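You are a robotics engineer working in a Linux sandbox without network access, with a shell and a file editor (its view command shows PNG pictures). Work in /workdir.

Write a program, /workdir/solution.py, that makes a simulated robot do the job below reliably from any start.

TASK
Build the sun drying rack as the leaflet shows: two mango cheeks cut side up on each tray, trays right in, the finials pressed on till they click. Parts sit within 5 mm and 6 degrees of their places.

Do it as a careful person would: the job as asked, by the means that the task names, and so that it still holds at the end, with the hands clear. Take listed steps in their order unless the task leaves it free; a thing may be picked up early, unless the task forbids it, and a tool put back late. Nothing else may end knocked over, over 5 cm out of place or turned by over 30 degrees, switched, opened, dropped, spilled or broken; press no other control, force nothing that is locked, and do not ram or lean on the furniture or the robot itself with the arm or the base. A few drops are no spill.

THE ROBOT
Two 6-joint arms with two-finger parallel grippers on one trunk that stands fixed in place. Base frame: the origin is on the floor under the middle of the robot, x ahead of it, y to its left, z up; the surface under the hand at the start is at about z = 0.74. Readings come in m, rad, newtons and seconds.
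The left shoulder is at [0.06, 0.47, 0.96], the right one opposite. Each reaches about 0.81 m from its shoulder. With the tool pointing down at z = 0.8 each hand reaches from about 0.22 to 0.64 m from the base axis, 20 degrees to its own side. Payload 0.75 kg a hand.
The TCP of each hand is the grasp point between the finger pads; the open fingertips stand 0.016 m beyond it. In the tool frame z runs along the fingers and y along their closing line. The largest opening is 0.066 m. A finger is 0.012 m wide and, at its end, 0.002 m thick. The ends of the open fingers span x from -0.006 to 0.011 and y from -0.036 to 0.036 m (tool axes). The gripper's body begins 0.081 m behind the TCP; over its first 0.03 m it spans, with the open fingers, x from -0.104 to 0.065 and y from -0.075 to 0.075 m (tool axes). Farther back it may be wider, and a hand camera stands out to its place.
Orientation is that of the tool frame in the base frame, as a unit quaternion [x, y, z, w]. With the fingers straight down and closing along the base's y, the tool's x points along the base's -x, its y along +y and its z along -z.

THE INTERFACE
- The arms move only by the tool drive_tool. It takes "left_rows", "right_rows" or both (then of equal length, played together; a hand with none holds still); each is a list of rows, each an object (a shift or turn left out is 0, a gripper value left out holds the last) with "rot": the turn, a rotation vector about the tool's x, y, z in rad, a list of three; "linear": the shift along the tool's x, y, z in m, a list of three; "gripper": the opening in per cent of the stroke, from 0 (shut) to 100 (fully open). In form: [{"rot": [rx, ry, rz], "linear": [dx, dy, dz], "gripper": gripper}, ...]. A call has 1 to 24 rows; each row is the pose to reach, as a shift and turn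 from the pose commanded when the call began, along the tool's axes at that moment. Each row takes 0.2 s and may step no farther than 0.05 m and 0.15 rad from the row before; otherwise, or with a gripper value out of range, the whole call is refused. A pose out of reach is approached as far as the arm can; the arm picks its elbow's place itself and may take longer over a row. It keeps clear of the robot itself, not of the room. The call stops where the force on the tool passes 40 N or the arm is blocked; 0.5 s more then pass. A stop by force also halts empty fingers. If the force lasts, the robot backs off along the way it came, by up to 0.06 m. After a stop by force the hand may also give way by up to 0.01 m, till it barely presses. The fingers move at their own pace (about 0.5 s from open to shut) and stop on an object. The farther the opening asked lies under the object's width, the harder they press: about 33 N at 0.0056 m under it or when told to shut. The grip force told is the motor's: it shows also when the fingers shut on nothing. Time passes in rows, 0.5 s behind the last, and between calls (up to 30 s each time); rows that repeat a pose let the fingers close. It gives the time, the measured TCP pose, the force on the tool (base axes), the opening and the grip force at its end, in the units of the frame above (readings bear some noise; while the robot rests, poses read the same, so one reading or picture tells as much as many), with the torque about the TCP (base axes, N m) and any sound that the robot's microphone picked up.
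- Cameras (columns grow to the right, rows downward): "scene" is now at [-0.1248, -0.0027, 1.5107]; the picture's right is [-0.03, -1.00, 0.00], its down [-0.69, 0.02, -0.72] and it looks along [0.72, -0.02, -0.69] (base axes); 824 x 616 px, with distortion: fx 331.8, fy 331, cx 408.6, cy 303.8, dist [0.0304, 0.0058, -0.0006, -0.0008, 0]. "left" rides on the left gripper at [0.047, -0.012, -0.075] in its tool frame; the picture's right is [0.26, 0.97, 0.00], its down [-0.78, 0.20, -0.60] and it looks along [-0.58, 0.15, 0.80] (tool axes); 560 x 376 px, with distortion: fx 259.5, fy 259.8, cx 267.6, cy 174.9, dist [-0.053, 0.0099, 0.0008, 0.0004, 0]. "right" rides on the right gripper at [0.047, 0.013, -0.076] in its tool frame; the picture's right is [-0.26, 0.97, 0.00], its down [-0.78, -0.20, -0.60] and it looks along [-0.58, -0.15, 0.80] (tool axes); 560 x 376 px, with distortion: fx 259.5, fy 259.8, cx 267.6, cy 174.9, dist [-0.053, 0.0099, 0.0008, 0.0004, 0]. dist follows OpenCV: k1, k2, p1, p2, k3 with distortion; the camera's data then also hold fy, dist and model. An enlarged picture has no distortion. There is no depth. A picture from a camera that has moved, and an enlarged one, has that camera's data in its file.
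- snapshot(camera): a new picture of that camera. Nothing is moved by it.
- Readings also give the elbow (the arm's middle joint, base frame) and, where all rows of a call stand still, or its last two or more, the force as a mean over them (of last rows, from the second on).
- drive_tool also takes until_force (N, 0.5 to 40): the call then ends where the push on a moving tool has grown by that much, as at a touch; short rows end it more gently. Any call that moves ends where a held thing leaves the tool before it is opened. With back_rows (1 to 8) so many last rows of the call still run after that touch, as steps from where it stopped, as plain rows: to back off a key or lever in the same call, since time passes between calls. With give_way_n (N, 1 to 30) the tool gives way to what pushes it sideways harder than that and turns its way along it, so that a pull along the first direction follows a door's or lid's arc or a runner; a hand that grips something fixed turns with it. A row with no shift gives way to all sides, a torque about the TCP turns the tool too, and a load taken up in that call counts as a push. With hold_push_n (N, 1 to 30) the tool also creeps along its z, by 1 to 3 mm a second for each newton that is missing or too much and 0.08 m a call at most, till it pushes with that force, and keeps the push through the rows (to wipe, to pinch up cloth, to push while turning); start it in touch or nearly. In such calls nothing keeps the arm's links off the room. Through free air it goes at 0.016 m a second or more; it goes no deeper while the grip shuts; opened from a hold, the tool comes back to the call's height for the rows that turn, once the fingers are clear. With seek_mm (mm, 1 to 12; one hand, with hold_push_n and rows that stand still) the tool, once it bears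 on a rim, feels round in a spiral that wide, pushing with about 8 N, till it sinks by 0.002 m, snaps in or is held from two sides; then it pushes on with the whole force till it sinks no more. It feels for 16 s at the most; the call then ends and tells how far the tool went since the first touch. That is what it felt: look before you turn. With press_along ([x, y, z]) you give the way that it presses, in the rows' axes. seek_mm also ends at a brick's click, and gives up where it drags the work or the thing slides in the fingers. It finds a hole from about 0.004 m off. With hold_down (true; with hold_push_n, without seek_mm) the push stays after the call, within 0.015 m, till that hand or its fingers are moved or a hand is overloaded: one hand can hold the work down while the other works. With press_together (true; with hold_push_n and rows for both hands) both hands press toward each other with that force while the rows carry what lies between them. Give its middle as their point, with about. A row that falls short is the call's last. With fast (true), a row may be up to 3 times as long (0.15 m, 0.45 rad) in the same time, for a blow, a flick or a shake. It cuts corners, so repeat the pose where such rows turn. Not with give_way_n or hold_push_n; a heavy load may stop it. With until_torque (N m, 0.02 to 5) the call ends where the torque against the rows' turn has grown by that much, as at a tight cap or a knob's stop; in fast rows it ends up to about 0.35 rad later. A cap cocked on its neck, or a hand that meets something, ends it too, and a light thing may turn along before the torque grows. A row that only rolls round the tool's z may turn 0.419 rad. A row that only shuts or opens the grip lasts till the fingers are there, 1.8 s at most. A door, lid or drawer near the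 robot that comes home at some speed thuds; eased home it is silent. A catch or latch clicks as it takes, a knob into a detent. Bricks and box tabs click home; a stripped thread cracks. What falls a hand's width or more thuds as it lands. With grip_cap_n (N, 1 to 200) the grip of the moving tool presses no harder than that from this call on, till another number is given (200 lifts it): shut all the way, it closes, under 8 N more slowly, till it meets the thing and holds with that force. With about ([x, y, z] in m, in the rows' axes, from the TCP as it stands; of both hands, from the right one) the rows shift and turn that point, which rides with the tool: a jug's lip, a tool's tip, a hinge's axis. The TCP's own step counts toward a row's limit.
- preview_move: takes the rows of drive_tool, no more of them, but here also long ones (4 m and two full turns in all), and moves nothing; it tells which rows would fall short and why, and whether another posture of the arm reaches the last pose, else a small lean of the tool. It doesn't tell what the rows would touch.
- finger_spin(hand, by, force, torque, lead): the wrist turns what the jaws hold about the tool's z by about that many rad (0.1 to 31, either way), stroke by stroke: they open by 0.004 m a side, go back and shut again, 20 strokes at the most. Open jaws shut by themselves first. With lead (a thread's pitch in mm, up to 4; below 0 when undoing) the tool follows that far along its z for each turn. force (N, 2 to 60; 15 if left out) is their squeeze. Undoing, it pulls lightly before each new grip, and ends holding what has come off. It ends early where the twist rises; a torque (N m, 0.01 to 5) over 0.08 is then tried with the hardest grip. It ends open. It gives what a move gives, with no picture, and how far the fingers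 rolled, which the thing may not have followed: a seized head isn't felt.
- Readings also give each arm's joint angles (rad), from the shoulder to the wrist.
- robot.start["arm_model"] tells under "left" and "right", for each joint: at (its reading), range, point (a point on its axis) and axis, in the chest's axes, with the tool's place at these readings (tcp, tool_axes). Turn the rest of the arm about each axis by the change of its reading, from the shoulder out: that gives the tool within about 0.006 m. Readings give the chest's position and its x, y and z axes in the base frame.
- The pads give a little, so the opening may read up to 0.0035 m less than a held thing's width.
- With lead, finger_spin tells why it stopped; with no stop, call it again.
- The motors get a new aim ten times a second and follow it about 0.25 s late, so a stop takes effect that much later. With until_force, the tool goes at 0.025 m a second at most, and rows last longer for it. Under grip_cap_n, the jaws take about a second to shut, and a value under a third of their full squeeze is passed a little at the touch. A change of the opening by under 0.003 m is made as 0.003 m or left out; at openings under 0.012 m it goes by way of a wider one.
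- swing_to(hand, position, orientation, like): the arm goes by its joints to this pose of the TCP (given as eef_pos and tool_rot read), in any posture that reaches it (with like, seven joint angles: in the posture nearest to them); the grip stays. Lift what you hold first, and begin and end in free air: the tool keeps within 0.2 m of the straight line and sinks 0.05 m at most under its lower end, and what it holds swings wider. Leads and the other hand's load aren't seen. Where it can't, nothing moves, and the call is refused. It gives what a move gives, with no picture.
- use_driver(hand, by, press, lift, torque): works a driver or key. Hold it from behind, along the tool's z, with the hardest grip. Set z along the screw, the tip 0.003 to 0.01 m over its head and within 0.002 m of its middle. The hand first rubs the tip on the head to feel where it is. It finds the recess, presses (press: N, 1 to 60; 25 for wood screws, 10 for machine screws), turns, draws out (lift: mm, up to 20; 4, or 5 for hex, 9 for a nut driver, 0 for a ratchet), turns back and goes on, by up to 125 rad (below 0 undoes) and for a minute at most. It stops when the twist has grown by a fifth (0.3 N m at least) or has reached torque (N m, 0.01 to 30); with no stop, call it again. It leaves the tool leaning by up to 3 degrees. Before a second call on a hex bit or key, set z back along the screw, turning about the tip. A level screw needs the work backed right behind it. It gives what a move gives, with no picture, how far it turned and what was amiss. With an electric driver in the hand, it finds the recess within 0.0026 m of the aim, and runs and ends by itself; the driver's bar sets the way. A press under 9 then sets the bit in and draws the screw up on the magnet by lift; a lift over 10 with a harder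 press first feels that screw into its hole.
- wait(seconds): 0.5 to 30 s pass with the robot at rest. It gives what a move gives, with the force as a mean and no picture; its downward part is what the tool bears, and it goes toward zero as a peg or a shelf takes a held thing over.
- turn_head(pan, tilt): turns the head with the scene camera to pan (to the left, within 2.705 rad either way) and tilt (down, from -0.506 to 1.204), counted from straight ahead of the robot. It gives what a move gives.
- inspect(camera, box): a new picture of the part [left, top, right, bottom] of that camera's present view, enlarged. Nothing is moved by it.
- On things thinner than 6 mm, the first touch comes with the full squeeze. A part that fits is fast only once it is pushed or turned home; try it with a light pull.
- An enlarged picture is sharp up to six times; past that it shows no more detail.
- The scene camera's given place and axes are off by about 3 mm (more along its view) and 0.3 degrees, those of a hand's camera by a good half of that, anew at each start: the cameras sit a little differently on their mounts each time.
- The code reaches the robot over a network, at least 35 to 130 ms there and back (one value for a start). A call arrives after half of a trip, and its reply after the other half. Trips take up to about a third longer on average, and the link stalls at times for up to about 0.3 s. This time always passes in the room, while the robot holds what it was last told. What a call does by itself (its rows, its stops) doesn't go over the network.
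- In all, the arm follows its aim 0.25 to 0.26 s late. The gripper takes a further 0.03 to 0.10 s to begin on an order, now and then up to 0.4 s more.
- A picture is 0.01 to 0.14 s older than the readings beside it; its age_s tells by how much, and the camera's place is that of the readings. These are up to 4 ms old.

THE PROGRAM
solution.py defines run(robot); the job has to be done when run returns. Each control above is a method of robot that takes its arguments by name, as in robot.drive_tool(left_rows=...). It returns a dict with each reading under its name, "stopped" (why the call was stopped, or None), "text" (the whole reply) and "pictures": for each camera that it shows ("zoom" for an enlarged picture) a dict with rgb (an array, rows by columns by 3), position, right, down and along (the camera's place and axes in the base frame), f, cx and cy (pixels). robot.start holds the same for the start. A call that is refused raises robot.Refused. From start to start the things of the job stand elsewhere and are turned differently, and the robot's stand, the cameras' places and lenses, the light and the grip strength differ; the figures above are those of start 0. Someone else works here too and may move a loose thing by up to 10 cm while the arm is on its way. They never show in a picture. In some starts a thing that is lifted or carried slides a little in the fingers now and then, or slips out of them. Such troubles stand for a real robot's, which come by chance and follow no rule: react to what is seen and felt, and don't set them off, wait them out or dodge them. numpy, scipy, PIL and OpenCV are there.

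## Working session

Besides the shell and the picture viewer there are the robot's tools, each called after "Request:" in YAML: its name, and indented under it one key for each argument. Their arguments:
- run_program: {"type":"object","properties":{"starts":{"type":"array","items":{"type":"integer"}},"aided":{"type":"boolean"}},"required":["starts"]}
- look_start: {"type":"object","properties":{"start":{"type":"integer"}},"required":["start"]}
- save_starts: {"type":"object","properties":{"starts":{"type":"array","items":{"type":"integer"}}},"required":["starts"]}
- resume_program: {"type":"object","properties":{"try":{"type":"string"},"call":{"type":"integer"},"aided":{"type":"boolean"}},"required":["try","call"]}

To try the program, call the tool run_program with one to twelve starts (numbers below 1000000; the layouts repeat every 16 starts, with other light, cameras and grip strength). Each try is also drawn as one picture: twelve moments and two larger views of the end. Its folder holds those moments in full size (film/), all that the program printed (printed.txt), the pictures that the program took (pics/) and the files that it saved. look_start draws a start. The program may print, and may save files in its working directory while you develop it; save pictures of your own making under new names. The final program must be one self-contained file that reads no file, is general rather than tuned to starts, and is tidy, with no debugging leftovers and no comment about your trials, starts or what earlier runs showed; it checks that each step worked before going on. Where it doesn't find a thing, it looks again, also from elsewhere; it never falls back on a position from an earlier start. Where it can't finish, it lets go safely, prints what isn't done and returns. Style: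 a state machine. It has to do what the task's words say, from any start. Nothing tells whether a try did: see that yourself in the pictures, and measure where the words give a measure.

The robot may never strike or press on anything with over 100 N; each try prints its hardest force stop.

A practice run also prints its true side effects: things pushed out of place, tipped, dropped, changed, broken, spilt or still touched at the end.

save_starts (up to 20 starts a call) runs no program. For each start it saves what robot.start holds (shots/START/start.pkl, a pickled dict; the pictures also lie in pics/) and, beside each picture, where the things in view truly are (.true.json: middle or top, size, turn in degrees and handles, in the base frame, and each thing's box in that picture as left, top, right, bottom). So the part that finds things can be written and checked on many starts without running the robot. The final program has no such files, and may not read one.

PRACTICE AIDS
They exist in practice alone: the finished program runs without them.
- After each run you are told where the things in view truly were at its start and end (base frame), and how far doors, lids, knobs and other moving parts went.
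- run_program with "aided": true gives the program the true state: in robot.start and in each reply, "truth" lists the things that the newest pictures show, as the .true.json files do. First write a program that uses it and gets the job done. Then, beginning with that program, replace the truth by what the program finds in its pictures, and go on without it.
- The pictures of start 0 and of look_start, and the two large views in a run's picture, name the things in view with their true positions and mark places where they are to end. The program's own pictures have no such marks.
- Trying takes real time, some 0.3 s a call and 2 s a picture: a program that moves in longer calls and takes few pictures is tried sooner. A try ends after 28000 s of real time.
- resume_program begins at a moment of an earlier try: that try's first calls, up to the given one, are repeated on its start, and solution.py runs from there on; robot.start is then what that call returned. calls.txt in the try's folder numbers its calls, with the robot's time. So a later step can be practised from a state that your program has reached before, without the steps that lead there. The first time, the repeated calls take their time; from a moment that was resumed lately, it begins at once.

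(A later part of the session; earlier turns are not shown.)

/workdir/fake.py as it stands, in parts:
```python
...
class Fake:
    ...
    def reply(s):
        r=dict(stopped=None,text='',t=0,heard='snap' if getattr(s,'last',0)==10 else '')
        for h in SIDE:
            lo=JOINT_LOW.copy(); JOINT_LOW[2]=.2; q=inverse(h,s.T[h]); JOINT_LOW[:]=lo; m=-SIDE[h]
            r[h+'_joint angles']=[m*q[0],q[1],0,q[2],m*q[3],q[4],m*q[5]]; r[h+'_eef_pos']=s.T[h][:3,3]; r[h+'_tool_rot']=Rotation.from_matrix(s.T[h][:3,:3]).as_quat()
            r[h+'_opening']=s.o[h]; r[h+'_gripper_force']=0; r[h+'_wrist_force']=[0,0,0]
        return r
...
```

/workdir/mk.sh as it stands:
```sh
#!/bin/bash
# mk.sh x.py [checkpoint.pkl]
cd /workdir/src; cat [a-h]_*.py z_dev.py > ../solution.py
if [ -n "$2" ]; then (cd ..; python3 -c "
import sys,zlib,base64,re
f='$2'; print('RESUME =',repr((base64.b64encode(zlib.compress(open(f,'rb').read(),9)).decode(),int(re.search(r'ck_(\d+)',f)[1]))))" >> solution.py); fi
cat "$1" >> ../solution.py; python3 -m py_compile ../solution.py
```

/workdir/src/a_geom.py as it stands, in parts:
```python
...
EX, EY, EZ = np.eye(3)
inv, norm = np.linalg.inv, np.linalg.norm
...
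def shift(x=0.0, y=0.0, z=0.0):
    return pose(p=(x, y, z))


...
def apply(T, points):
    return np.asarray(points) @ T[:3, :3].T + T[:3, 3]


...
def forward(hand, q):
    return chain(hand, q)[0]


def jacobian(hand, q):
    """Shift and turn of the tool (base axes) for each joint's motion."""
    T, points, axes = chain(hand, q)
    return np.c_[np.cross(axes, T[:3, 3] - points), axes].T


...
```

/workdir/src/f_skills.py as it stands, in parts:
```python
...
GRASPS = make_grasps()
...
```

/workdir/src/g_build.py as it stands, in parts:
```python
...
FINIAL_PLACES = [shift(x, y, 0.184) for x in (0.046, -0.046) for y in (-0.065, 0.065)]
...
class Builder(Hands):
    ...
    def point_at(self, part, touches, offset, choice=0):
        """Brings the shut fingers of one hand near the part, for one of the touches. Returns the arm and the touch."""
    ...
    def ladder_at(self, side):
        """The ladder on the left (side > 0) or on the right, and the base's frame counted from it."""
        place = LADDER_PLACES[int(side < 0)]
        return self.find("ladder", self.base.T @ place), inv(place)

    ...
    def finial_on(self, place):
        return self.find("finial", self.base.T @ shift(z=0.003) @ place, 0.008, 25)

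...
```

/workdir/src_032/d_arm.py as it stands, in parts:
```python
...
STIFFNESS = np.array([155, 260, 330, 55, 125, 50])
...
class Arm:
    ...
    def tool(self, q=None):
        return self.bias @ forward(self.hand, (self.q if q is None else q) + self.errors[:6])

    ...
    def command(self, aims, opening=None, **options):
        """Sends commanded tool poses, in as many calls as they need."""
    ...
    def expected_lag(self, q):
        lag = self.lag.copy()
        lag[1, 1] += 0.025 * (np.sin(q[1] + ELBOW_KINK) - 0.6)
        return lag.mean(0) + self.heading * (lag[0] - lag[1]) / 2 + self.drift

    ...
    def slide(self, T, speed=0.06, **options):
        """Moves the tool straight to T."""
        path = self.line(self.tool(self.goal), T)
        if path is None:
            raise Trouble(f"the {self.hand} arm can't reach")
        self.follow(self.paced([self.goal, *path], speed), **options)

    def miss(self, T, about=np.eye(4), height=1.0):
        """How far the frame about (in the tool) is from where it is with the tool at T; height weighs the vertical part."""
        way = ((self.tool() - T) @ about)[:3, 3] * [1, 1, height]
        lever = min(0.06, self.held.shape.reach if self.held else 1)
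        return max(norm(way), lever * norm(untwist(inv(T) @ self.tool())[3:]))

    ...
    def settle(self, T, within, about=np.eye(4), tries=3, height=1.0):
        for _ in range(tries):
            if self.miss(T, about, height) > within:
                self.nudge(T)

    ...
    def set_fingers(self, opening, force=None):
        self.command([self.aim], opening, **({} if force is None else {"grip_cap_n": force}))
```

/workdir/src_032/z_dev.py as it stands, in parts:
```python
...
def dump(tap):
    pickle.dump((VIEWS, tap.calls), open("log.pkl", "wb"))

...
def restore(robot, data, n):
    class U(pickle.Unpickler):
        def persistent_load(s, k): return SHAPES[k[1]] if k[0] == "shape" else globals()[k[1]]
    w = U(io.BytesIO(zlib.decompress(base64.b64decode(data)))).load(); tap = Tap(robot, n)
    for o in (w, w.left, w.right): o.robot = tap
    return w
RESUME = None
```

Request:
resume_program:
  try: "runs/033_start86"
  call: 665

```text
start 86: the program ran to its end; ended at 959 s after 16 calls; force stops 0; side effects: rack finial0 is still touched; picture: runs/034_start86/film.png
truly, at the start (base frame, m): ladder side middle [0.575, -0.157, 0.842], turned -90.0 degrees; ladder side middle [0.575, -0.222, 0.842], turned -90.0 degrees; cane tray middle [0.573, 0.168, 0.757], turned -90.0 degrees; mango cheek middle [0.373, -0.15, 0.759], turned 90.0 degrees; mango cheek middle [0.447, -0.182, 0.759], turned -5.0 degrees; cane tray middle [0.573, 0.333, 0.757], turned -90.0 degrees; mango cheek middle [0.359, -0.321, 0.759], turned -95.0 degrees; mango cheek middle [0.447, -0.287, 0.759], turned 0.0 degrees; cane tray middle [0.398, 0.327, 0.757], turned -16.0 degrees; mango cheek middle [0.366, -0.405, 0.759], turned 119.0 degrees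; mango cheek middle [0.447, -0.392, 0.759], turned 5.0 degrees; net roof middle [0.603, -0.34, 0.763], turned -149.0 degrees; red finial middle [0.349, 0.215, 0.758], turned -46.0 degrees; red finial middle [0.422, 0.205, 0.758], turned 5.0 degrees; red finial middle [0.363, 0.086, 0.758], turned -24.0 degrees; red finial middle [0.427, 0.035, 0.758], turned -40.0 degrees
truly, at the end (base frame, m): ladder side middle [0.571, 0.042, 0.851], turned -90.0 degrees; ladder side middle [0.571, -0.077, 0.85], turned 90.0 degrees; cane tray middle [0.554, -0.016, 0.795], turned -90.0 degrees; cane tray middle [0.554, -0.017, 0.887], turned -90.0 degrees; mango cheek middle [0.569, 0.01, 0.847], turned -89.0 degrees; cane tray middle [0.554, -0.017, 0.841], turned -90.0 degrees; net roof middle [0.571, -0.018, 0.937], turned -90.0 degrees; red finial middle [0.617, 0.046, 0.942], turned -27.0 degrees; red finial middle [0.617, -0.082, 0.942], turned -29.0 degrees; rack plinth middle [0.57, -0.017, 0.76], turned -90.0 degrees; sun drying rack leaflet middle [0.796, 0.06, 0.873], turned -97.0 degrees; rack work board middle [0.49, -0.017, 0.752], turned -90.0 degrees
3 [ 0.2  0.8 -0.4] [-0.  0. -0.  7.  2. -5.] None [-7.7, 6.1, 5.0]
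6 [ 0.2  0.5 -0.3] [-0. -1.  4.  4. -3. -3.] None [-4.1, 1.2, 9.9]
9 [ 0.   0.7 -0.5] [-0. -1.  3.  4. -1. -3.] None [7.1, -3.7, 14.5]
12 [-0.3  2.4 -1.5] [ 2. -1.  3.  5.  6. -1.] snap [-6.0, 4.3, 12.2]
15 [-0.3  2.7 -1.3] [ 2. -1.  1.  5.  9.  0.] None [-8.3, 6.9, 13.9]
18 [-0.   2.6 -2. ] [2. 0. 1. 5. 7. 2.] None [8.4, -3.8, 22.4]
12 [-0.2  2.6 -1.8] [ 2.  1.  0.  7.  9. -7.] None [2.9, 0.2, 15.6]
6 [-0.3  2.5 -1. ] [ 2.  1. -3.  7. 13. -1.] None [-10.5, 7.1, 6.4]
0 [-0.5  0.5 -0.9] [ 0.  2. -3.  0.  7. -1.] None [2.9, -2.0, 5.7]
```

```bash
cd /workdir && cat > src/x12.py <<'E'
# ---- experiment: stepwise press
def trial(self, point, mode):
    start, rest = self.tool(), self.goal - self.expected_lag(self.goal)
    J = jacobian(self.hand, self.q); J = J[:3] + np.cross(J[3:].T, point - start[:3, 3]).T
    C = J / STIFFNESS @ J.T
    push, out = np.zeros(3), []
    aim = lambda f: forward(self.hand, rest + J.T @ (push - f * EZ) / STIFFNESS)
    for fs in ([[2.6, 5.2, 7.8, 10.4, 13, 13, 13], [7.8, 3.9, 0]] if mode == "ramp" else [[3], [6], [9], [12], [15], [18], [9, 0]]):
        self.command([aim(f) for f in fs])
        drift = apply(self.tool() @ inv(start), point) - point
        out.append(f"{drift[0]*1e3:.1f},{drift[1]*1e3:.1f},{drift[2]*1e3:.1f}{self.reply.get('heard') or ''}")
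        if mode == "gain": push -= 0.7 * np.linalg.solve(C, drift * [1, 1, 0])
        if norm(drift) > 0.008: break
    print(mode, " ".join(out))
def run(robot):
    w = restore(robot, *RESUME); tap = w.robot
    place = FINIAL_PLACES[1]
    finial, (ladder, frame) = w.finial_on(place), w.ladder_at(place[1, 3])
    finial.T = ladder.T @ frame @ place @ shift(z=0.0013)
    arm, grasp = w.point_at(finial, GRASPS["finial top"], shift(z=0.018), 0)
    T = finial.T @ grasp.T
    for mode in 4 * ("ramp", "step", "gain"):
        for _ in range(3):
            arm.slide(shift(z=0.006) @ T, 0.04)
            arm.settle(shift(z=0.006) @ T, 0.0012)
            arm.slide(T, 0.02, free=False)
            if arm.miss(T) < 0.0022: break
        print("touch", ((arm.tool() - T)[:3, 3] * 1e3).round(1), end=" ")
        trial(arm, finial.at, mode)
    dump(tap)
E
./mk.sh x12.py runs/033_start86/ck_0665_press_finial.pkl
```

```text
(no output)
```

Request:
resume_program:
  try: "runs/033_start86"
  call: 665

```text
start 86: the program ran to its end; ended at 1129 s after 189 calls; force stops 0; side effects: rack side0 is still touched; picture: runs/035_start86/film.png
truly, at the start (base frame, m): ladder side middle [0.575, -0.157, 0.842], turned -90.0 degrees; ladder side middle [0.575, -0.222, 0.842], turned -90.0 degrees; cane tray middle [0.573, 0.168, 0.757], turned -90.0 degrees; mango cheek middle [0.373, -0.15, 0.759], turned 90.0 degrees; mango cheek middle [0.447, -0.182, 0.759], turned -5.0 degrees; cane tray middle [0.573, 0.333, 0.757], turned -90.0 degrees; mango cheek middle [0.359, -0.321, 0.759], turned -95.0 degrees; mango cheek middle [0.447, -0.287, 0.759], turned 0.0 degrees; cane tray middle [0.398, 0.327, 0.757], turned -16.0 degrees; mango cheek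 middle [0.366, -0.405, 0.759], turned 119.0 degrees; mango cheek middle [0.447, -0.392, 0.759], turned 5.0 degrees; net roof middle [0.603, -0.34, 0.763], turned -149.0 degrees; red finial middle [0.349, 0.215, 0.758], turned -46.0 degrees; red finial middle [0.422, 0.205, 0.758], turned 5.0 degrees; red finial middle [0.363, 0.086, 0.758], turned -24.0 degrees; red finial middle [0.427, 0.035, 0.758], turned -40.0 degrees
truly, at the end (base frame, m): ladder side middle [0.57, 0.042, 0.851], turned -90.0 degrees; ladder side middle [0.57, -0.077, 0.851], turned 90.0 degrees; cane tray middle [0.552, -0.016, 0.795], turned -90.0 degrees; cane tray middle [0.55, -0.017, 0.887], turned -90.0 degrees; mango cheek middle [0.567, 0.01, 0.847], turned -90.0 degrees; cane tray middle [0.55, -0.017, 0.841], turned -90.0 degrees; net roof middle [0.569, -0.018, 0.937], turned -90.0 degrees; red finial middle [0.624, 0.132, 0.758], turned 159.0 degrees; red finial middle [0.616, -0.083, 0.944], turned -20.0 degrees; rack plinth middle [0.57, -0.017, 0.76], turned -90.0 degrees; sun drying rack leaflet middle [0.796, 0.06, 0.873], turned -97.0 degrees; rack work board middle [0.49, -0.017, 0.752], turned -90.0 degrees
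touch [ 1.6 -1.5  1.5] ramp -5.8,-3.3,-4.6
touch [-1.  -1.6  7.7] step 0.8,-0.2,0.5 0.2,0.3,0.3 -2.9,3.5,-12.8pop
touch [-0.4  0.3 -7.5] gain 0.8,-0.8,-1.1 1.1,0.7,-1.2 0.7,-0.0,-1.6 1.0,0.8,-1.4 1.0,1.8,-1.8 1.1,2.0,-1.9 0.4,0.6,-0.9
touch [-0.2 -0.8 -7.4] ramp 0.7,-0.0,-1.7 0.4,-1.6,-1.1thud
touch [ 1.7  1.2 -1.5] step -0.4,0.3,-6.7 -0.6,0.5,-7.5 -0.3,0.3,-7.8 -0.3,1.2,-7.6 -0.2,2.3,-7.2 -0.5,2.1,-7.3 -1.1,1.8,-7.2
touch [ 0.4  0.1 -0.3] gain -0.6,0.1,-7.8 -0.4,-1.2,-8.1
touch [-0.7 -1.9 -2.6] ramp 0.2,0.7,-6.4 -0.3,0.5,-5.9
touch [ 1.9  0.9 -4.5] step -0.4,1.5,-3.3 -0.7,2.1,-4.1 0.1,1.1,-4.3 -0.2,1.3,-4.3 -0.1,2.1,-4.8 -0.0,2.2,-4.8 -0.9,2.0,-4.0
touch [0.  2.1 0.6] gain -1.2,0.2,-6.9 -0.8,0.0,-8.9
touch [0.  1.2 1. ] ramp -0.7,0.8,-9.8
touch [ 0.4 -0.8  0.2] step -0.9,1.2,-4.6 -2.1,1.4,-8.7
touch [ 0.   0.8 -5.8] gain -0.0,0.4,-2.2 0.4,-0.6,-2.9 0.2,-0.0,-2.7 0.3,0.5,-2.7 0.3,2.4,-2.8 0.5,1.5,-3.3 0.1,-1.2,-2.4
```

```bash
cd /workdir && cat > src/x12.py <<'E'
# ---- experiment: stepwise press
def trial(self, point, mode, F):
    start, rest = self.tool(), self.goal - self.expected_lag(self.goal)
    J = jacobian(self.hand, self.q); J = J[:3] + np.cross(J[3:].T, point - start[:3, 3]).T
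    C = J / STIFFNESS @ J.T
    push, out = np.zeros(3), []
    aim = lambda f: forward(self.hand, rest + J.T @ (push - f * EZ) / STIFFNESS)
    for f in (3, 6, 9, 12, 15):
        self.command([aim(f)])
        drift = apply(self.tool() @ inv(start), point) - point; d = F.T @ drift * 1e3
        out.append(f"{d[0]:.1f},{d[1]:.1f},{d[2]:.1f}{self.reply.get('heard') or ''}")
        if mode == "gain": push -= 0.7 * np.linalg.solve(C, drift * [1, 1, 0])
        if norm(drift) > 0.0035: break
    self.command([aim(f / 2), aim(0)])
    print(" ".join(out), self.reply.get("heard") or "")
    return C
def run(robot):
    w = restore(robot, *RESUME); tap = w.robot
    place = FINIAL_PLACES[1]
    finial, (ladder, frame) = w.finial_on(place), w.ladder_at(place[1, 3])
    finial.T = ladder.T @ frame @ place @ shift(z=0.0013)
    arm, grasp = w.point_at(finial, GRASPS["finial top"], shift(z=0.018), 0)
    T0 = finial.T @ grasp.T; F = np.c_[np.cross(T0[:3, 1], EZ), T0[:3, 1], EZ]
    for opening, fw, y in CASES:
        T = shift(*F @ [fw, y, 0] / 1000) @ T0
        arm.slide(shift(z=0.008) @ T, 0.04)
        if abs(arm.opening - opening / 1000) > 0.002: arm.set_fingers(opening / 1000)
        for _ in range(3):
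            arm.slide(shift(z=0.006) @ T, 0.04)
            arm.settle(shift(z=0.006) @ T, 0.0012)
            arm.slide(T, 0.02, free=False)
            if arm.miss(T) < 0.0022: break
        print(round(arm.opening * 1e3, 1), "at", (F.T @ (arm.tool() - T0)[:3, 3] * 1e3).round(1), end=" ")
        C = trial(arm, finial.at, "step", F)
        if arm.sound == "pop": break
    print((F.T @ C @ F * 1e3).round(2).tolist())
    dump(tap)
CASES = [(8, 0, 0), (8, 0, 0), (8, 0, 3), (8, 0, -3), (8, 3, 0), (8, -3, 0), (8, 0, 5), (8, 0, -5), (0, 0, 0), (0, 0, 2), (0, 0, 4), (0, 3, 0), (0, -3, 0), (0, 0, -2), (0, 0, -4)]
E
./mk.sh x12.py runs/033_start86/ck_0665_press_finial.pkl
```

```text
(no output)
```

Request:
resume_program:
  try: "runs/033_start86"
  call: 665

```text
start 86: the program ran to its end; ended at 1120 s after 185 calls; force stops 0; side effects: rack finial0 is still touched; picture: runs/036_start86/film.png
truly, at the start (base frame, m): ladder side middle [0.575, -0.157, 0.842], turned -90.0 degrees; ladder side middle [0.575, -0.222, 0.842], turned -90.0 degrees; cane tray middle [0.573, 0.168, 0.757], turned -90.0 degrees; mango cheek middle [0.373, -0.15, 0.759], turned 90.0 degrees; mango cheek middle [0.447, -0.182, 0.759], turned -5.0 degrees; cane tray middle [0.573, 0.333, 0.757], turned -90.0 degrees; mango cheek middle [0.359, -0.321, 0.759], turned -95.0 degrees; mango cheek middle [0.447, -0.287, 0.759], turned 0.0 degrees; cane tray middle [0.398, 0.327, 0.757], turned -16.0 degrees; mango cheek middle [0.366, -0.405, 0.759], turned 119.0 degrees; mango cheek middle [0.447, -0.392, 0.759], turned 5.0 degrees; net roof middle [0.603, -0.34, 0.763], turned -149.0 degrees; red finial middle [0.349, 0.215, 0.758], turned -46.0 degrees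; red finial middle [0.422, 0.205, 0.758], turned 5.0 degrees; red finial middle [0.363, 0.086, 0.758], turned -24.0 degrees; red finial middle [0.427, 0.035, 0.758], turned -40.0 degrees
truly, at the end (base frame, m): ladder side middle [0.571, 0.043, 0.85], turned -90.0 degrees; ladder side middle [0.571, -0.077, 0.85], turned 90.0 degrees; cane tray middle [0.554, -0.016, 0.795], turned -90.0 degrees; cane tray middle [0.553, -0.017, 0.887], turned -90.0 degrees; mango cheek middle [0.569, 0.01, 0.847], turned -89.0 degrees; cane tray middle [0.553, -0.016, 0.841], turned -90.0 degrees; net roof middle [0.571, -0.017, 0.937], turned -90.0 degrees; red finial middle [0.617, 0.047, 0.942], turned -26.0 degrees; red finial middle [0.617, -0.082, 0.942], turned -29.0 degrees; rack plinth middle [0.57, -0.017, 0.76], turned -90.0 degrees; sun drying rack leaflet middle [0.796, 0.06, 0.873], turned -97.0 degrees; rack work board middle [0.49, -0.017, 0.752], turned -90.0 degrees
8.0 at [ 0.4 -0.2  1.5] 0.9,-0.6,-0.7 0.8,0.1,-1.0 0.2,-0.3,-1.0 0.1,-0.4,-1.9 -0.1,0.2,-1.7 
8.0 at [ 1.3 -0.1  1.2] 0.4,-0.1,-0.4 0.7,-0.6,-2.1 0.5,-0.4,-1.7 -1.0,0.4,-2.3 -1.1,0.3,-2.0 
8.0 at [1.  2.2 1.1] 1.1,0.0,-1.3 1.1,0.5,-1.5 0.4,1.4,-2.1 -1.3,1.1,-2.3snap -1.3,1.4,-2.4 
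8.0 at [ 1.  -3.3  0.9] -0.5,0.1,-0.9 0.1,0.4,-1.8 -0.6,0.8,-2.3 -1.0,1.0,-2.0 -0.8,1.4,-2.1 
8.0 at [ 4.  -0.7 -0.5] -0.8,0.5,-0.4 -0.6,0.7,-0.3 -1.0,1.1,-0.3 -1.2,1.3,-0.3 -1.7,2.3,-0.6 
8.0 at [-2.7  1.9  0.1] 1.3,-1.2,-0.5 1.3,-0.8,-1.0 0.9,0.4,-0.9 -0.0,0.6,-1.2 -1.5,2.2,-0.6 
8.0 at [-1.1  5.4  0.2] -0.4,0.7,-0.4 -0.5,1.1,-0.6 -0.6,1.2,-0.8 -0.1,0.6,-0.9 -0.2,1.2,-1.0 
8.0 at [-0.6 -6.  -0.6] 1.6,-0.3,0.2 1.5,-0.4,-0.2 1.1,0.2,-0.6 1.0,0.4,-0.2 -0.3,1.7,-0.6 
0.0 at [ 1.  -0.   1.3] -1.0,0.1,-1.7 -0.8,0.3,-1.7 -0.5,0.5,-1.9 -0.9,0.8,-2.2 -1.2,0.7,-2.7 
0.0 at [ 0.7  1.9 -0.2] 0.5,-0.0,-0.2 0.8,0.2,-0.9 0.5,0.6,-0.5 -0.0,0.9,-1.0 -0.3,1.1,-0.8 
0.0 at [0.5 3.2 0.2] 0.9,-0.8,-1.0 1.5,-0.7,-0.9 -0.2,0.2,-1.1 -0.5,1.2,-0.9 -0.7,1.1,-1.0 
0.0 at [ 2.4 -0.1  0.3] 0.5,-0.3,-0.8 1.0,-0.0,-0.7 1.1,-0.4,-0.7 0.5,0.4,-1.3 0.1,0.5,-1.3 
0.0 at [-3.1  0.1  0.1] -0.3,0.0,-0.5 0.0,-0.4,-0.5 0.4,-0.1,-0.6 -0.0,0.3,-1.1 -0.8,0.8,-1.1 
0.0 at [ 1.  -2.7  1.5] -0.5,-0.8,-2.2 -0.5,-0.3,-2.1 -1.1,0.1,-2.5 -0.5,-0.4,-2.4 -0.7,0.2,-2.5 
0.0 at [ 1.6 -4.5 -0.5] 0.0,-0.2,-0.0 -0.2,0.3,-0.2 -0.1,0.5,-0.4 -0.4,1.1,-0.5 -0.8,1.8,-0.7 
[[0.4, -0.4, 0.52], [-0.4, 3.59, 0.08], [0.52, 0.08, 2.67]]
```

```bash
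cd /workdir && sed -i 's/^CASES = .*/CASES = [(0, 2, -2), (0, 2, -2), (0, 0, -3), (0, 2, 0), (0, 2, 0), (0, 0, 0)]/; s/for f in (3, 6, 9, 12, 15):/for f in (3, 6, 9, 12, 15, 18):/; s/if arm.sound == "pop": break/if arm.sound: break/' src/x12.py && ./mk.sh x12.py runs/033_start86/ck_0665_press_finial.pkl
```

```text
(no output)
```

Request:
resume_program:
  try: "runs/033_start86"
  call: 665

```text
start 86: the program ran to its end; ended at 1013 s after 70 calls; force stops 0; side effects: none; picture: runs/037_start86/film.png
truly, at the start (base frame, m): ladder side middle [0.575, -0.157, 0.842], turned -90.0 degrees; ladder side middle [0.575, -0.222, 0.842], turned -90.0 degrees; cane tray middle [0.573, 0.168, 0.757], turned -90.0 degrees; mango cheek middle [0.373, -0.15, 0.759], turned 90.0 degrees; mango cheek middle [0.447, -0.182, 0.759], turned -5.0 degrees; cane tray middle [0.573, 0.333, 0.757], turned -90.0 degrees; mango cheek middle [0.359, -0.321, 0.759], turned -95.0 degrees; mango cheek middle [0.447, -0.287, 0.759], turned 0.0 degrees; cane tray middle [0.398, 0.327, 0.757], turned -16.0 degrees; mango cheek middle [0.366, -0.405, 0.759], turned 119.0 degrees; mango cheek middle [0.447, -0.392, 0.759], turned 5.0 degrees; net roof middle [0.603, -0.34, 0.763], turned -149.0 degrees; red finial middle [0.349, 0.215, 0.758], turned -46.0 degrees; red finial middle [0.422, 0.205, 0.758], turned 5.0 degrees; red finial middle [0.363, 0.086, 0.758], turned -24.0 degrees; red finial middle [0.427, 0.035, 0.758], turned -40.0 degrees
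truly, at the end (base frame, m): ladder side middle [0.571, 0.043, 0.851], turned -90.0 degrees; ladder side middle [0.571, -0.076, 0.85], turned 90.0 degrees; cane tray middle [0.554, -0.016, 0.795], turned -90.0 degrees; cane tray middle [0.553, -0.017, 0.887], turned -90.0 degrees; mango cheek middle [0.569, 0.01, 0.847], turned -89.0 degrees; cane tray middle [0.553, -0.017, 0.841], turned -90.0 degrees; net roof middle [0.571, -0.017, 0.937], turned -90.0 degrees; red finial middle [0.681, 0.031, 0.75], turned -113.0 degrees; red finial middle [0.617, -0.081, 0.942], turned -29.0 degrees; rack plinth middle [0.57, -0.017, 0.76], turned -90.0 degrees; sun drying rack leaflet middle [0.796, 0.06, 0.873], turned -97.0 degrees; rack work board middle [0.49, -0.017, 0.752], turned -90.0 degrees
0.0 at [ 2.7 -3.4  0.9] 1.2,-1.1,-1.5 0.1,-2.6,-5.6 
0.0 at [ 2.5 -1.4  0.7] 1.5,-2.7,-1.4 -1.0,-3.7,-5.0 
0.0 at [ 0.4 -1.6  0.8] 1.9,0.3,-0.1 1.9,0.4,-0.6 1.0,-1.7,-1.5 -0.1,-4.3,-4.9 
0.0 at [5.1 4.3 6.9] -5.1,1.0,-19.2 thud
0.0 at [ 2.8  0.1 -1. ] -1.1,0.6,-7.1 
0.0 at [ 0.8 -0.9 -0.2] -2.9,-0.5,-9.0 
[[0.41, -0.4, 0.52], [-0.4, 3.59, 0.07], [0.52, 0.07, 2.67]]
```

```bash
cd /workdir && sed -i 's/^CASES = .*/CASES = [(8, 2, -3), (8, 2, -2), (8, 0, -3), (8, 2, 0), (8, 2, 0), (8, 0, 0)]/; s/for f in (3, 6, 9, 12, 15, 18):/for f in (4, 8, 12, 16, 20, 24):/' src/x12.py && ./mk.sh x12.py runs/033_start86/ck_0665_press_finial.pkl
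```

```text
(no output)
```

Request:
resume_program:
  try: "runs/033_start86"
  call: 665

```text
start 86: the program ran to its end; ended at 960 s after 16 calls; force stops 0; side effects: rack finial0 is still touched; picture: runs/038_start86/film.png
truly, at the start (base frame, m): ladder side middle [0.575, -0.157, 0.842], turned -90.0 degrees; ladder side middle [0.575, -0.222, 0.842], turned -90.0 degrees; cane tray middle [0.573, 0.168, 0.757], turned -90.0 degrees; mango cheek middle [0.373, -0.15, 0.759], turned 90.0 degrees; mango cheek middle [0.447, -0.182, 0.759], turned -5.0 degrees; cane tray middle [0.573, 0.333, 0.757], turned -90.0 degrees; mango cheek middle [0.359, -0.321, 0.759], turned -95.0 degrees; mango cheek middle [0.447, -0.287, 0.759], turned 0.0 degrees; cane tray middle [0.398, 0.327, 0.757], turned -16.0 degrees; mango cheek middle [0.366, -0.405, 0.759], turned 119.0 degrees; mango cheek middle [0.447, -0.392, 0.759], turned 5.0 degrees; net roof middle [0.603, -0.34, 0.763], turned -149.0 degrees; red finial middle [0.349, 0.215, 0.758], turned -46.0 degrees; red finial middle [0.422, 0.205, 0.758], turned 5.0 degrees; red finial middle [0.363, 0.086, 0.758], turned -24.0 degrees; red finial middle [0.427, 0.035, 0.758], turned -40.0 degrees
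truly, at the end (base frame, m): ladder side middle [0.571, 0.043, 0.85], turned -90.0 degrees; ladder side middle [0.571, -0.076, 0.851], turned 90.0 degrees; cane tray middle [0.554, -0.016, 0.795], turned -90.0 degrees; cane tray middle [0.554, -0.016, 0.887], turned -90.0 degrees; mango cheek middle [0.569, 0.01, 0.847], turned -89.0 degrees; cane tray middle [0.554, -0.016, 0.841], turned -90.0 degrees; net roof middle [0.571, -0.017, 0.937], turned -90.0 degrees; red finial middle [0.617, 0.048, 0.942], turned -26.0 degrees; red finial middle [0.617, -0.081, 0.942], turned -29.0 degrees; rack plinth middle [0.57, -0.017, 0.76], turned -90.0 degrees; sun drying rack leaflet middle [0.796, 0.06, 0.873], turned -97.0 degrees; rack work board middle [0.49, -0.017, 0.752], turned -90.0 degrees
8.0 at [ 2.8 -3.4  0.7] -0.3,0.8,-0.2 -0.3,1.1,-0.7 -0.8,1.0,-1.5 -0.0,1.2,-1.4 -0.0,0.9,-2.2 -0.3,1.2,-2.8snap 
[[0.41, -0.4, 0.52], [-0.4, 3.61, 0.07], [0.52, 0.07, 2.66]]
```

```bash
cd /workdir && sed -i 's/^CASES = .*/CASES = [(6, 2, -3), (6, 2, -2), (6, 0, -3)]/; s/for f in (4, 8, 12, 16, 20, 24):/for f in (4, 8, 12, 16, 20, 24, 28):/' src/x12.py && ./mk.sh x12.py runs/033_start86/ck_0665_press_finial.pkl
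```

```text
(no output)
```

Request:
resume_program:
  try: "runs/033_start86"
  call: 665

```text
start 86: the program ran to its end; ended at 985 s after 43 calls; force stops 0; side effects: rack finial0 is still touched; picture: runs/039_start86/film.png
truly, at the start (base frame, m): ladder side middle [0.575, -0.157, 0.842], turned -90.0 degrees; ladder side middle [0.575, -0.222, 0.842], turned -90.0 degrees; cane tray middle [0.573, 0.168, 0.757], turned -90.0 degrees; mango cheek middle [0.373, -0.15, 0.759], turned 90.0 degrees; mango cheek middle [0.447, -0.182, 0.759], turned -5.0 degrees; cane tray middle [0.573, 0.333, 0.757], turned -90.0 degrees; mango cheek middle [0.359, -0.321, 0.759], turned -95.0 degrees; mango cheek middle [0.447, -0.287, 0.759], turned 0.0 degrees; cane tray middle [0.398, 0.327, 0.757], turned -16.0 degrees; mango cheek middle [0.366, -0.405, 0.759], turned 119.0 degrees; mango cheek middle [0.447, -0.392, 0.759], turned 5.0 degrees; net roof middle [0.603, -0.34, 0.763], turned -149.0 degrees; red finial middle [0.349, 0.215, 0.758], turned -46.0 degrees; red finial middle [0.422, 0.205, 0.758], turned 5.0 degrees; red finial middle [0.363, 0.086, 0.758], turned -24.0 degrees; red finial middle [0.427, 0.035, 0.758], turned -40.0 degrees
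truly, at the end (base frame, m): ladder side middle [0.571, 0.043, 0.85], turned -90.0 degrees; ladder side middle [0.571, -0.076, 0.85], turned 90.0 degrees; cane tray middle [0.554, -0.016, 0.795], turned -90.0 degrees; cane tray middle [0.554, -0.016, 0.887], turned -90.0 degrees; mango cheek middle [0.569, 0.01, 0.847], turned -89.0 degrees; cane tray middle [0.554, -0.016, 0.841], turned -90.0 degrees; net roof middle [0.571, -0.017, 0.937], turned -90.0 degrees; red finial middle [0.617, 0.048, 0.942], turned -28.0 degrees; red finial middle [0.617, -0.081, 0.942], turned -29.0 degrees; rack plinth middle [0.57, -0.017, 0.76], turned -90.0 degrees; sun drying rack leaflet middle [0.796, 0.06, 0.873], turned -97.0 degrees; rack work board middle [0.49, -0.017, 0.752], turned -90.0 degrees
6.1 at [ 2.7 -3.8  0.5] 0.6,-0.0,0.0 0.4,0.5,-0.2 0.3,-0.1,-1.2 0.3,0.2,-1.5 -0.2,0.2,-1.6 -0.2,0.2,-2.5 -0.1,-0.2,-2.5 
6.1 at [ 3.2 -2.   0.7] -1.2,-1.1,-0.8 -0.4,-1.3,-1.7 -0.8,-3.0,-2.5 
6.1 at [-1.2 -2.1  0.7] 0.6,0.3,-0.2 0.8,1.0,-0.4 0.9,0.6,-0.4 0.2,1.2,-1.3 0.5,0.9,-2.0snap 0.7,0.9,-2.4 0.2,0.9,-2.4 
[[0.42, -0.4, 0.53], [-0.4, 3.6, 0.07], [0.53, 0.07, 2.67]]
```

```bash
cd /workdir && cat mk.sh && wc -l src/*.py && cat src/d_arm.py
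```

```text
#!/bin/bash
# mk.sh x.py [checkpoint.pkl]
cd /workdir/src; cat [a-h]_*.py z_dev.py > ../solution.py
if [ -n "$2" ]; then (cd ..; python3 -c "
import sys,zlib,base64,re
f='$2'; print('RESUME =',repr((base64.b64encode(zlib.compress(open(f,'rb').read(),9)).decode(),int(re.search(r'ck_(\d+)',f)[1]))))" >> solution.py); fi
cat "$1" >> ../solution.py; python3 -m py_compile ../solution.py
   152 src/a_geom.py
   172 src/b_parts.py
   312 src/c_vision.py
   254 src/d_arm.py
   480 src/e_world.py
   361 src/f_skills.py
   292 src/g_build.py
   162 src/h_job.py
    21 src/x1.py
    31 src/x10.py
    31 src/x11.py
    38 src/x12.py
    20 src/x2.py
    27 src/x3.py
    18 src/x4.py
     9 src/x5.py
    27 src/x6.py
    21 src/x7.py
    49 src/x8.py
     5 src/x9.py
    15 src/x9b.py
    53 src/z_dev.py
  2550 total
# ---------------------------------------------------------------- moving

STROKE = 0.066
# How far each joint rests from its aim after moving up, and after moving down.
USUAL_LAG = np.array([[-0.002, -0.007, -0.007, -0.001, 0.001, -0.001], [0.003, 0.024, 0.006, 0.001, 0.005, 0.001]])
STIFFNESS = np.array([155, 260, 330, 55, 125, 50])
# The spread of the joints' zero errors, and of the camera's place and turn on its mount.
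ERROR_SPREAD = np.array([0.02, 0.015, 0.015, 0.04, 0.04, 0.04, 0.002, 0.002, 0.002, 0.004, 0.004, 0.004])


class Trouble(Exception):
    """A step did not go as planned. The parts given as lost are no longer where they were thought to be."""

    def __init__(self, message, *lost):
        super().__init__(message)
        self.lost = lost


def ask(robot, control, **arguments):
    try:
        return getattr(robot, control)(**arguments)
    except robot.Refused as refusal:
        raise Trouble(f"{control} was refused: {refusal}") from refusal


def finger_balls():
    balls = []
    for back in (1, 6, 12, 19, 27, 36, 47, 60, 78):
        r, half = min(1 + 0.135 * back, 11), min(6 + 0.31 * back, 24)
        balls += [(2 + x, r, 16 - back, r + 0.5) for x in np.linspace(r * 0.7 - half, half - r * 0.7, 3)]
    return np.array(balls) / 1000


FINGER_BALLS = finger_balls()
BODY_BALLS = np.array([(x, y, -98, 19) for x in (-7, 7) for y in np.linspace(-59, 59, 6)]
                      + [(52, 0, -80, 19), (-45, 0, -125, 18), (-82, 0, -117, 31), (0, 0, -140, 36),
                         (0, 0, -195, 48)]) / 1000


def hand_balls(opening):
    finger = FINGER_BALLS + [0, opening / 2, 0, 0]
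    return np.r_[finger, finger * [1, -1, 1, 1], BODY_BALLS]


def placed(T, balls):
    return np.c_[apply(T, balls[:, :3]), balls[:, 3]]


def apart(these, those):
    return (norm(these[:, None, :3] - those[:, :3], axis=2) - these[:, 3:] - those[:, 3]).min()


class Arm:
    """One arm: its readings, its calibration, what it holds, and moves that allow for the joints' friction."""

    def __init__(self, robot, hand):
        self.robot, self.hand = robot, hand
        self.errors = np.zeros(12)
        self.bias = np.eye(4)
        self.sightings = []
        self.white = None
        self.lens = dict(robot.start["pictures"][hand], rgb=np.zeros_like(robot.start["pictures"][hand]["rgb"]))
        self.load, self.width, self.grasp = {}, 0.0, None
        self.sound, self.snags = "", []
        self.lag, self.drift, self.heading = USUAL_LAG.copy(), np.zeros(6), np.zeros(6)
        self.read(robot.start)
        self.aim = tool_in(robot.start, hand)
        self.goal = self.q

    def read(self, reply):
        self.reply = reply
        self.opening = reply[self.hand + "_opening"]
        self.q = joints_in(reply, self.hand)
        gap = tool_in(reply, self.hand)[:3, 3] - forward(self.hand, self.q)[:3, 3]
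        J = jacobian(self.hand, self.q)[:3, :3]
        self.q[:3] += 0.5 * np.linalg.solve(J.T @ J + 0.003 * np.eye(3), J.T @ gap)
        self.carry_along()

    @property
    def held(self):
        """The part in the fingers. It is the first of the load, which maps it and what rides on it to their poses in the tool."""
        return next(iter(self.load), None)

    @property
    def snapped(self):
        """Whether the last sound was that of a finial going home."""
        return self.sound in ("snap", "click")

    @property
    def grip(self):
        return self.load[self.held]

    def carry_along(self):
        for part, grip in self.load.items():
            part.T = self.tool() @ grip

    def note_load(self, parts):
        self.load = {part: inv(self.tool()) @ part.T for part in parts}

    def tool(self, q=None):
        return self.bias @ forward(self.hand, (self.q if q is None else q) + self.errors[:6])

    def joints_for(self, T):
        q = inverse(self.hand, inv(self.bias) @ T)
        return None if q is None else q - self.errors[:6]

    def mount(self):
        return twist(self.errors[6:]) @ MOUNT[self.hand]

    def camera_by(self, errors, q):
        return forward(self.hand, q + errors[:6]) @ twist(errors[6:]) @ MOUNT[self.hand]

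    def balls(self, q=None, opening=None):
        T, points, _ = chain(self.hand, (self.q if q is None else q) + self.errors[:6])
        forearm = points[3] + np.linspace(0.15, 1, 6)[:, None] * (points[2] - points[3])
        return np.r_[placed(self.bias @ T, hand_balls(self.opening if opening is None else opening)),
                     np.c_[forearm, np.full(6, 0.04)]]

    def dread(self, q):
        """A cost for postures like those in which the arm has been stopped."""
        return sum(max(0, 1 - norm((q - snag) * [2, 2, 2, 0.5, 1, 0.5]) / 0.6) for snag in self.snags) * 3

    # -- calibration

    def learn(self, view):
        """Keeps a located camera pose for the calibration."""
        doubt = inv(view.information + np.eye(6)) + np.diag(np.repeat([0.0007, 0.0025], 3) ** 2)
        self.sightings.append((view.q, view.T, np.linalg.cholesky(inv(doubt)).T))

    def sway(self, q):
        """How each of the errors twists the camera."""
        camera, tool = self.camera_by(self.errors, q), forward(self.hand, q + self.errors[:6])
        J = np.c_[jacobian(self.hand, q + self.errors[:6]), np.kron(np.eye(2), tool[:3, :3])]
        J[:3] += np.cross(J[3:].T, camera[:3, 3] - tool[:3, 3]).T
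        return np.kron(np.eye(2), camera[:3, :3].T) @ J

    def calibrate(self):
        information, pull = np.diag(ERROR_SPREAD ** -2), -self.errors / ERROR_SPREAD ** 2
        for q, T, weight in self.sightings:
            J, miss = weight @ self.sway(q), weight @ untwist(inv(self.camera_by(self.errors, q)) @ T)
            trust = 1 / (1 + miss @ miss / 16)
            information, pull = information + trust * J.T @ J, pull + trust * J.T @ miss
        self.errors = self.errors + np.linalg.solve(information, pull)

    # -- motion

    def command(self, aims, opening=None, **options):
        """Sends commanded tool poses, in as many calls as they need."""
        poses, last = [], self.aim
        for aim in aims:
            step = untwist(inv(last) @ aim)
            count = int(max(norm(step[:3]) / 0.047, norm(step[3:]) / 0.143)) + 1
            poses += [between(last, aim, (k + 1) / count) for k in range(count)]
            last = aim
        for first in range(0, len(poses), 24):
            steps = [untwist(inv(self.aim) @ T) for T in poses[first:first + 24]]
            rows = [{"linear": s[:3].tolist(), "rot": s[3:].tolist()} for s in steps]
            if opening is not None:
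                rows[0]["gripper"] = float(np.clip(100 * opening / STROKE, 0, 100))
            reply = ask(self.robot, "drive_tool", **{self.hand + "_rows": rows}, **options)
            self.aim = poses[first:first + 24][-1]
            self.read(reply)
            self.sound = [self.sound, *re.findall("snap|click|pop", reply.get("heard") or "")][-1]
            stopped = reply["stopped"] or ("out of reach" if "out of reach" in reply["text"] else "")
            if stopped:
                self.aim, self.goal, self.heading = tool_in(reply, self.hand), self.q, np.zeros(6)
            if self.held and ("left the tool" in stopped or self.opening < self.width - 0.008):
                fallen, self.load = list(self.load), {}
                raise Trouble(f"the {fallen[0].kind} slipped out of the fingers", *fallen)
            if stopped:
                self.snags.append(self.q)
                raise Trouble(f"the {self.hand} arm was stopped: {stopped}")

    def expected_lag(self, q):
        lag = self.lag.copy()
        lag[1, 1] += 0.025 * (np.sin(q[1] + ELBOW_KINK) - 0.6)
        return lag.mean(0) + self.heading * (lag[0] - lag[1]) / 2 + self.drift

    def follow(self, path, opening=None, free=True, **options):
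        """Goes through joint angles, one to a row. In free air it learns the lag from where it ends."""
        aims = []
        for q in path:
            self.heading = np.clip(self.heading + (q - self.goal) / 0.0008, -1, 1)
            self.goal = q
            aims.append(forward(self.hand, q - self.expected_lag(q)))
        self.command(aims, opening, **options)
        if free:
            miss = np.clip(self.q - self.goal, -0.02, 0.02)
            self.drift += miss * [0.35, 0.1, 0.25, 0.5, 0.5, 0.5]
            for side, sign in enumerate((1, -1)):
                self.lag[side] += miss * [0.15, 0.6, 0.2, 0, 0, 0] * (self.heading * sign > 0.9)

    def paced(self, corners, speed):
        """Rows along a chain of joint angles that start and end gently; speed in m/s."""
        corners = np.array(corners)
        tools = [forward(self.hand, q) for q in corners]
        steps = [untwist(inv(a) @ b) for a, b in zip(tools, tools[1:])]
        lengths = [max(norm(s[:3]), norm(s[3:]) * 0.3, np.abs(d).max() * 0.15, 1e-6)
                   for s, d in zip(steps, np.diff(corners, axis=0))]
        marks = np.r_[0, np.cumsum(lengths)]
        count = int(marks[-1] / speed / 0.2 * 1.3) + 2
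        t = np.arange(1, count + 1) / count
        eased = 0.35 * t + 0.65 * t * t * (3 - 2 * t)
        return np.stack([np.interp(eased * marks[-1], marks, joint) for joint in corners.T], 1)

    def line(self, start, end, about=np.eye(4)):
        """Joint angles along a straight move of the frame about (in the tool), or None if it leaves the arm's reach."""
        a, b = start @ about, end @ about
        step = untwist(inv(a) @ b)
        count = int(max(norm(step[:3]) / 0.012, norm(step[3:]) / 0.06)) + 1
        path = [self.joints_for(between(a, b, k / count) @ inv(about)) for k in range(count + 1)]
        path = [q for q in path[:-1][:2] if q is not None] + path[min(2, count):]
        if any(q is None for q in path) or np.abs(np.diff(path, axis=0)).max(initial=0) > 0.6:
            return None
        return path

    def slide(self, T, speed=0.06, **options):
        """Moves the tool straight to T."""
        path = self.line(self.tool(self.goal), T)
        if path is None:
            raise Trouble(f"the {self.hand} arm can't reach")
        self.follow(self.paced([self.goal, *path], speed), **options)

    def miss(self, T, about=np.eye(4), height=1.0):
        """How far the frame about (in the tool) is from where it is with the tool at T; height weighs the vertical part."""
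        way = ((self.tool() - T) @ about)[:3, 3] * [1, 1, height]
        lever = min(0.06, self.held.shape.reach if self.held else 1)
        return max(norm(way), lever * norm(untwist(inv(T) @ self.tool())[3:]))

    def nudge(self, T, **options):
        """One short step to T, for which each joint sets out from where it really rests."""
        q = self.joints_for(T)
        if q is None:
            raise Trouble(f"the {self.hand} arm can't reach")
        off = q - self.q
        self.heading = np.where(np.abs(off) > [0.0012, 0.002, 0.003, 0.003, 0.003, 0.003], np.sign(off), self.heading)
        self.goal = q
        self.follow([q], **options)

    def settle(self, T, within, about=np.eye(4), tries=3, height=1.0):
        for _ in range(tries):
            if self.miss(T, about, height) > within:
                self.nudge(T)

    def press(self, point, force):
        """Bears straight down at the point, up to the force and back to none: each joint aims beyond by what it yields."""
        q = self.goal - self.expected_lag(self.goal)
        yields = jacobian(self.hand, self.q).T @ np.r_[-EZ, np.cross(point - self.tool()[:3, 3], -EZ)] / STIFFNESS
        self.command([forward(self.hand, q + share * force * yields) for share in (0.2, 0.4, 0.6, 0.8, 1, 1, 1, 0.6, 0.3, 0)])

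    def set_fingers(self, opening, force=None):
        self.command([self.aim], opening, **({} if force is None else {"grip_cap_n": force}))
```

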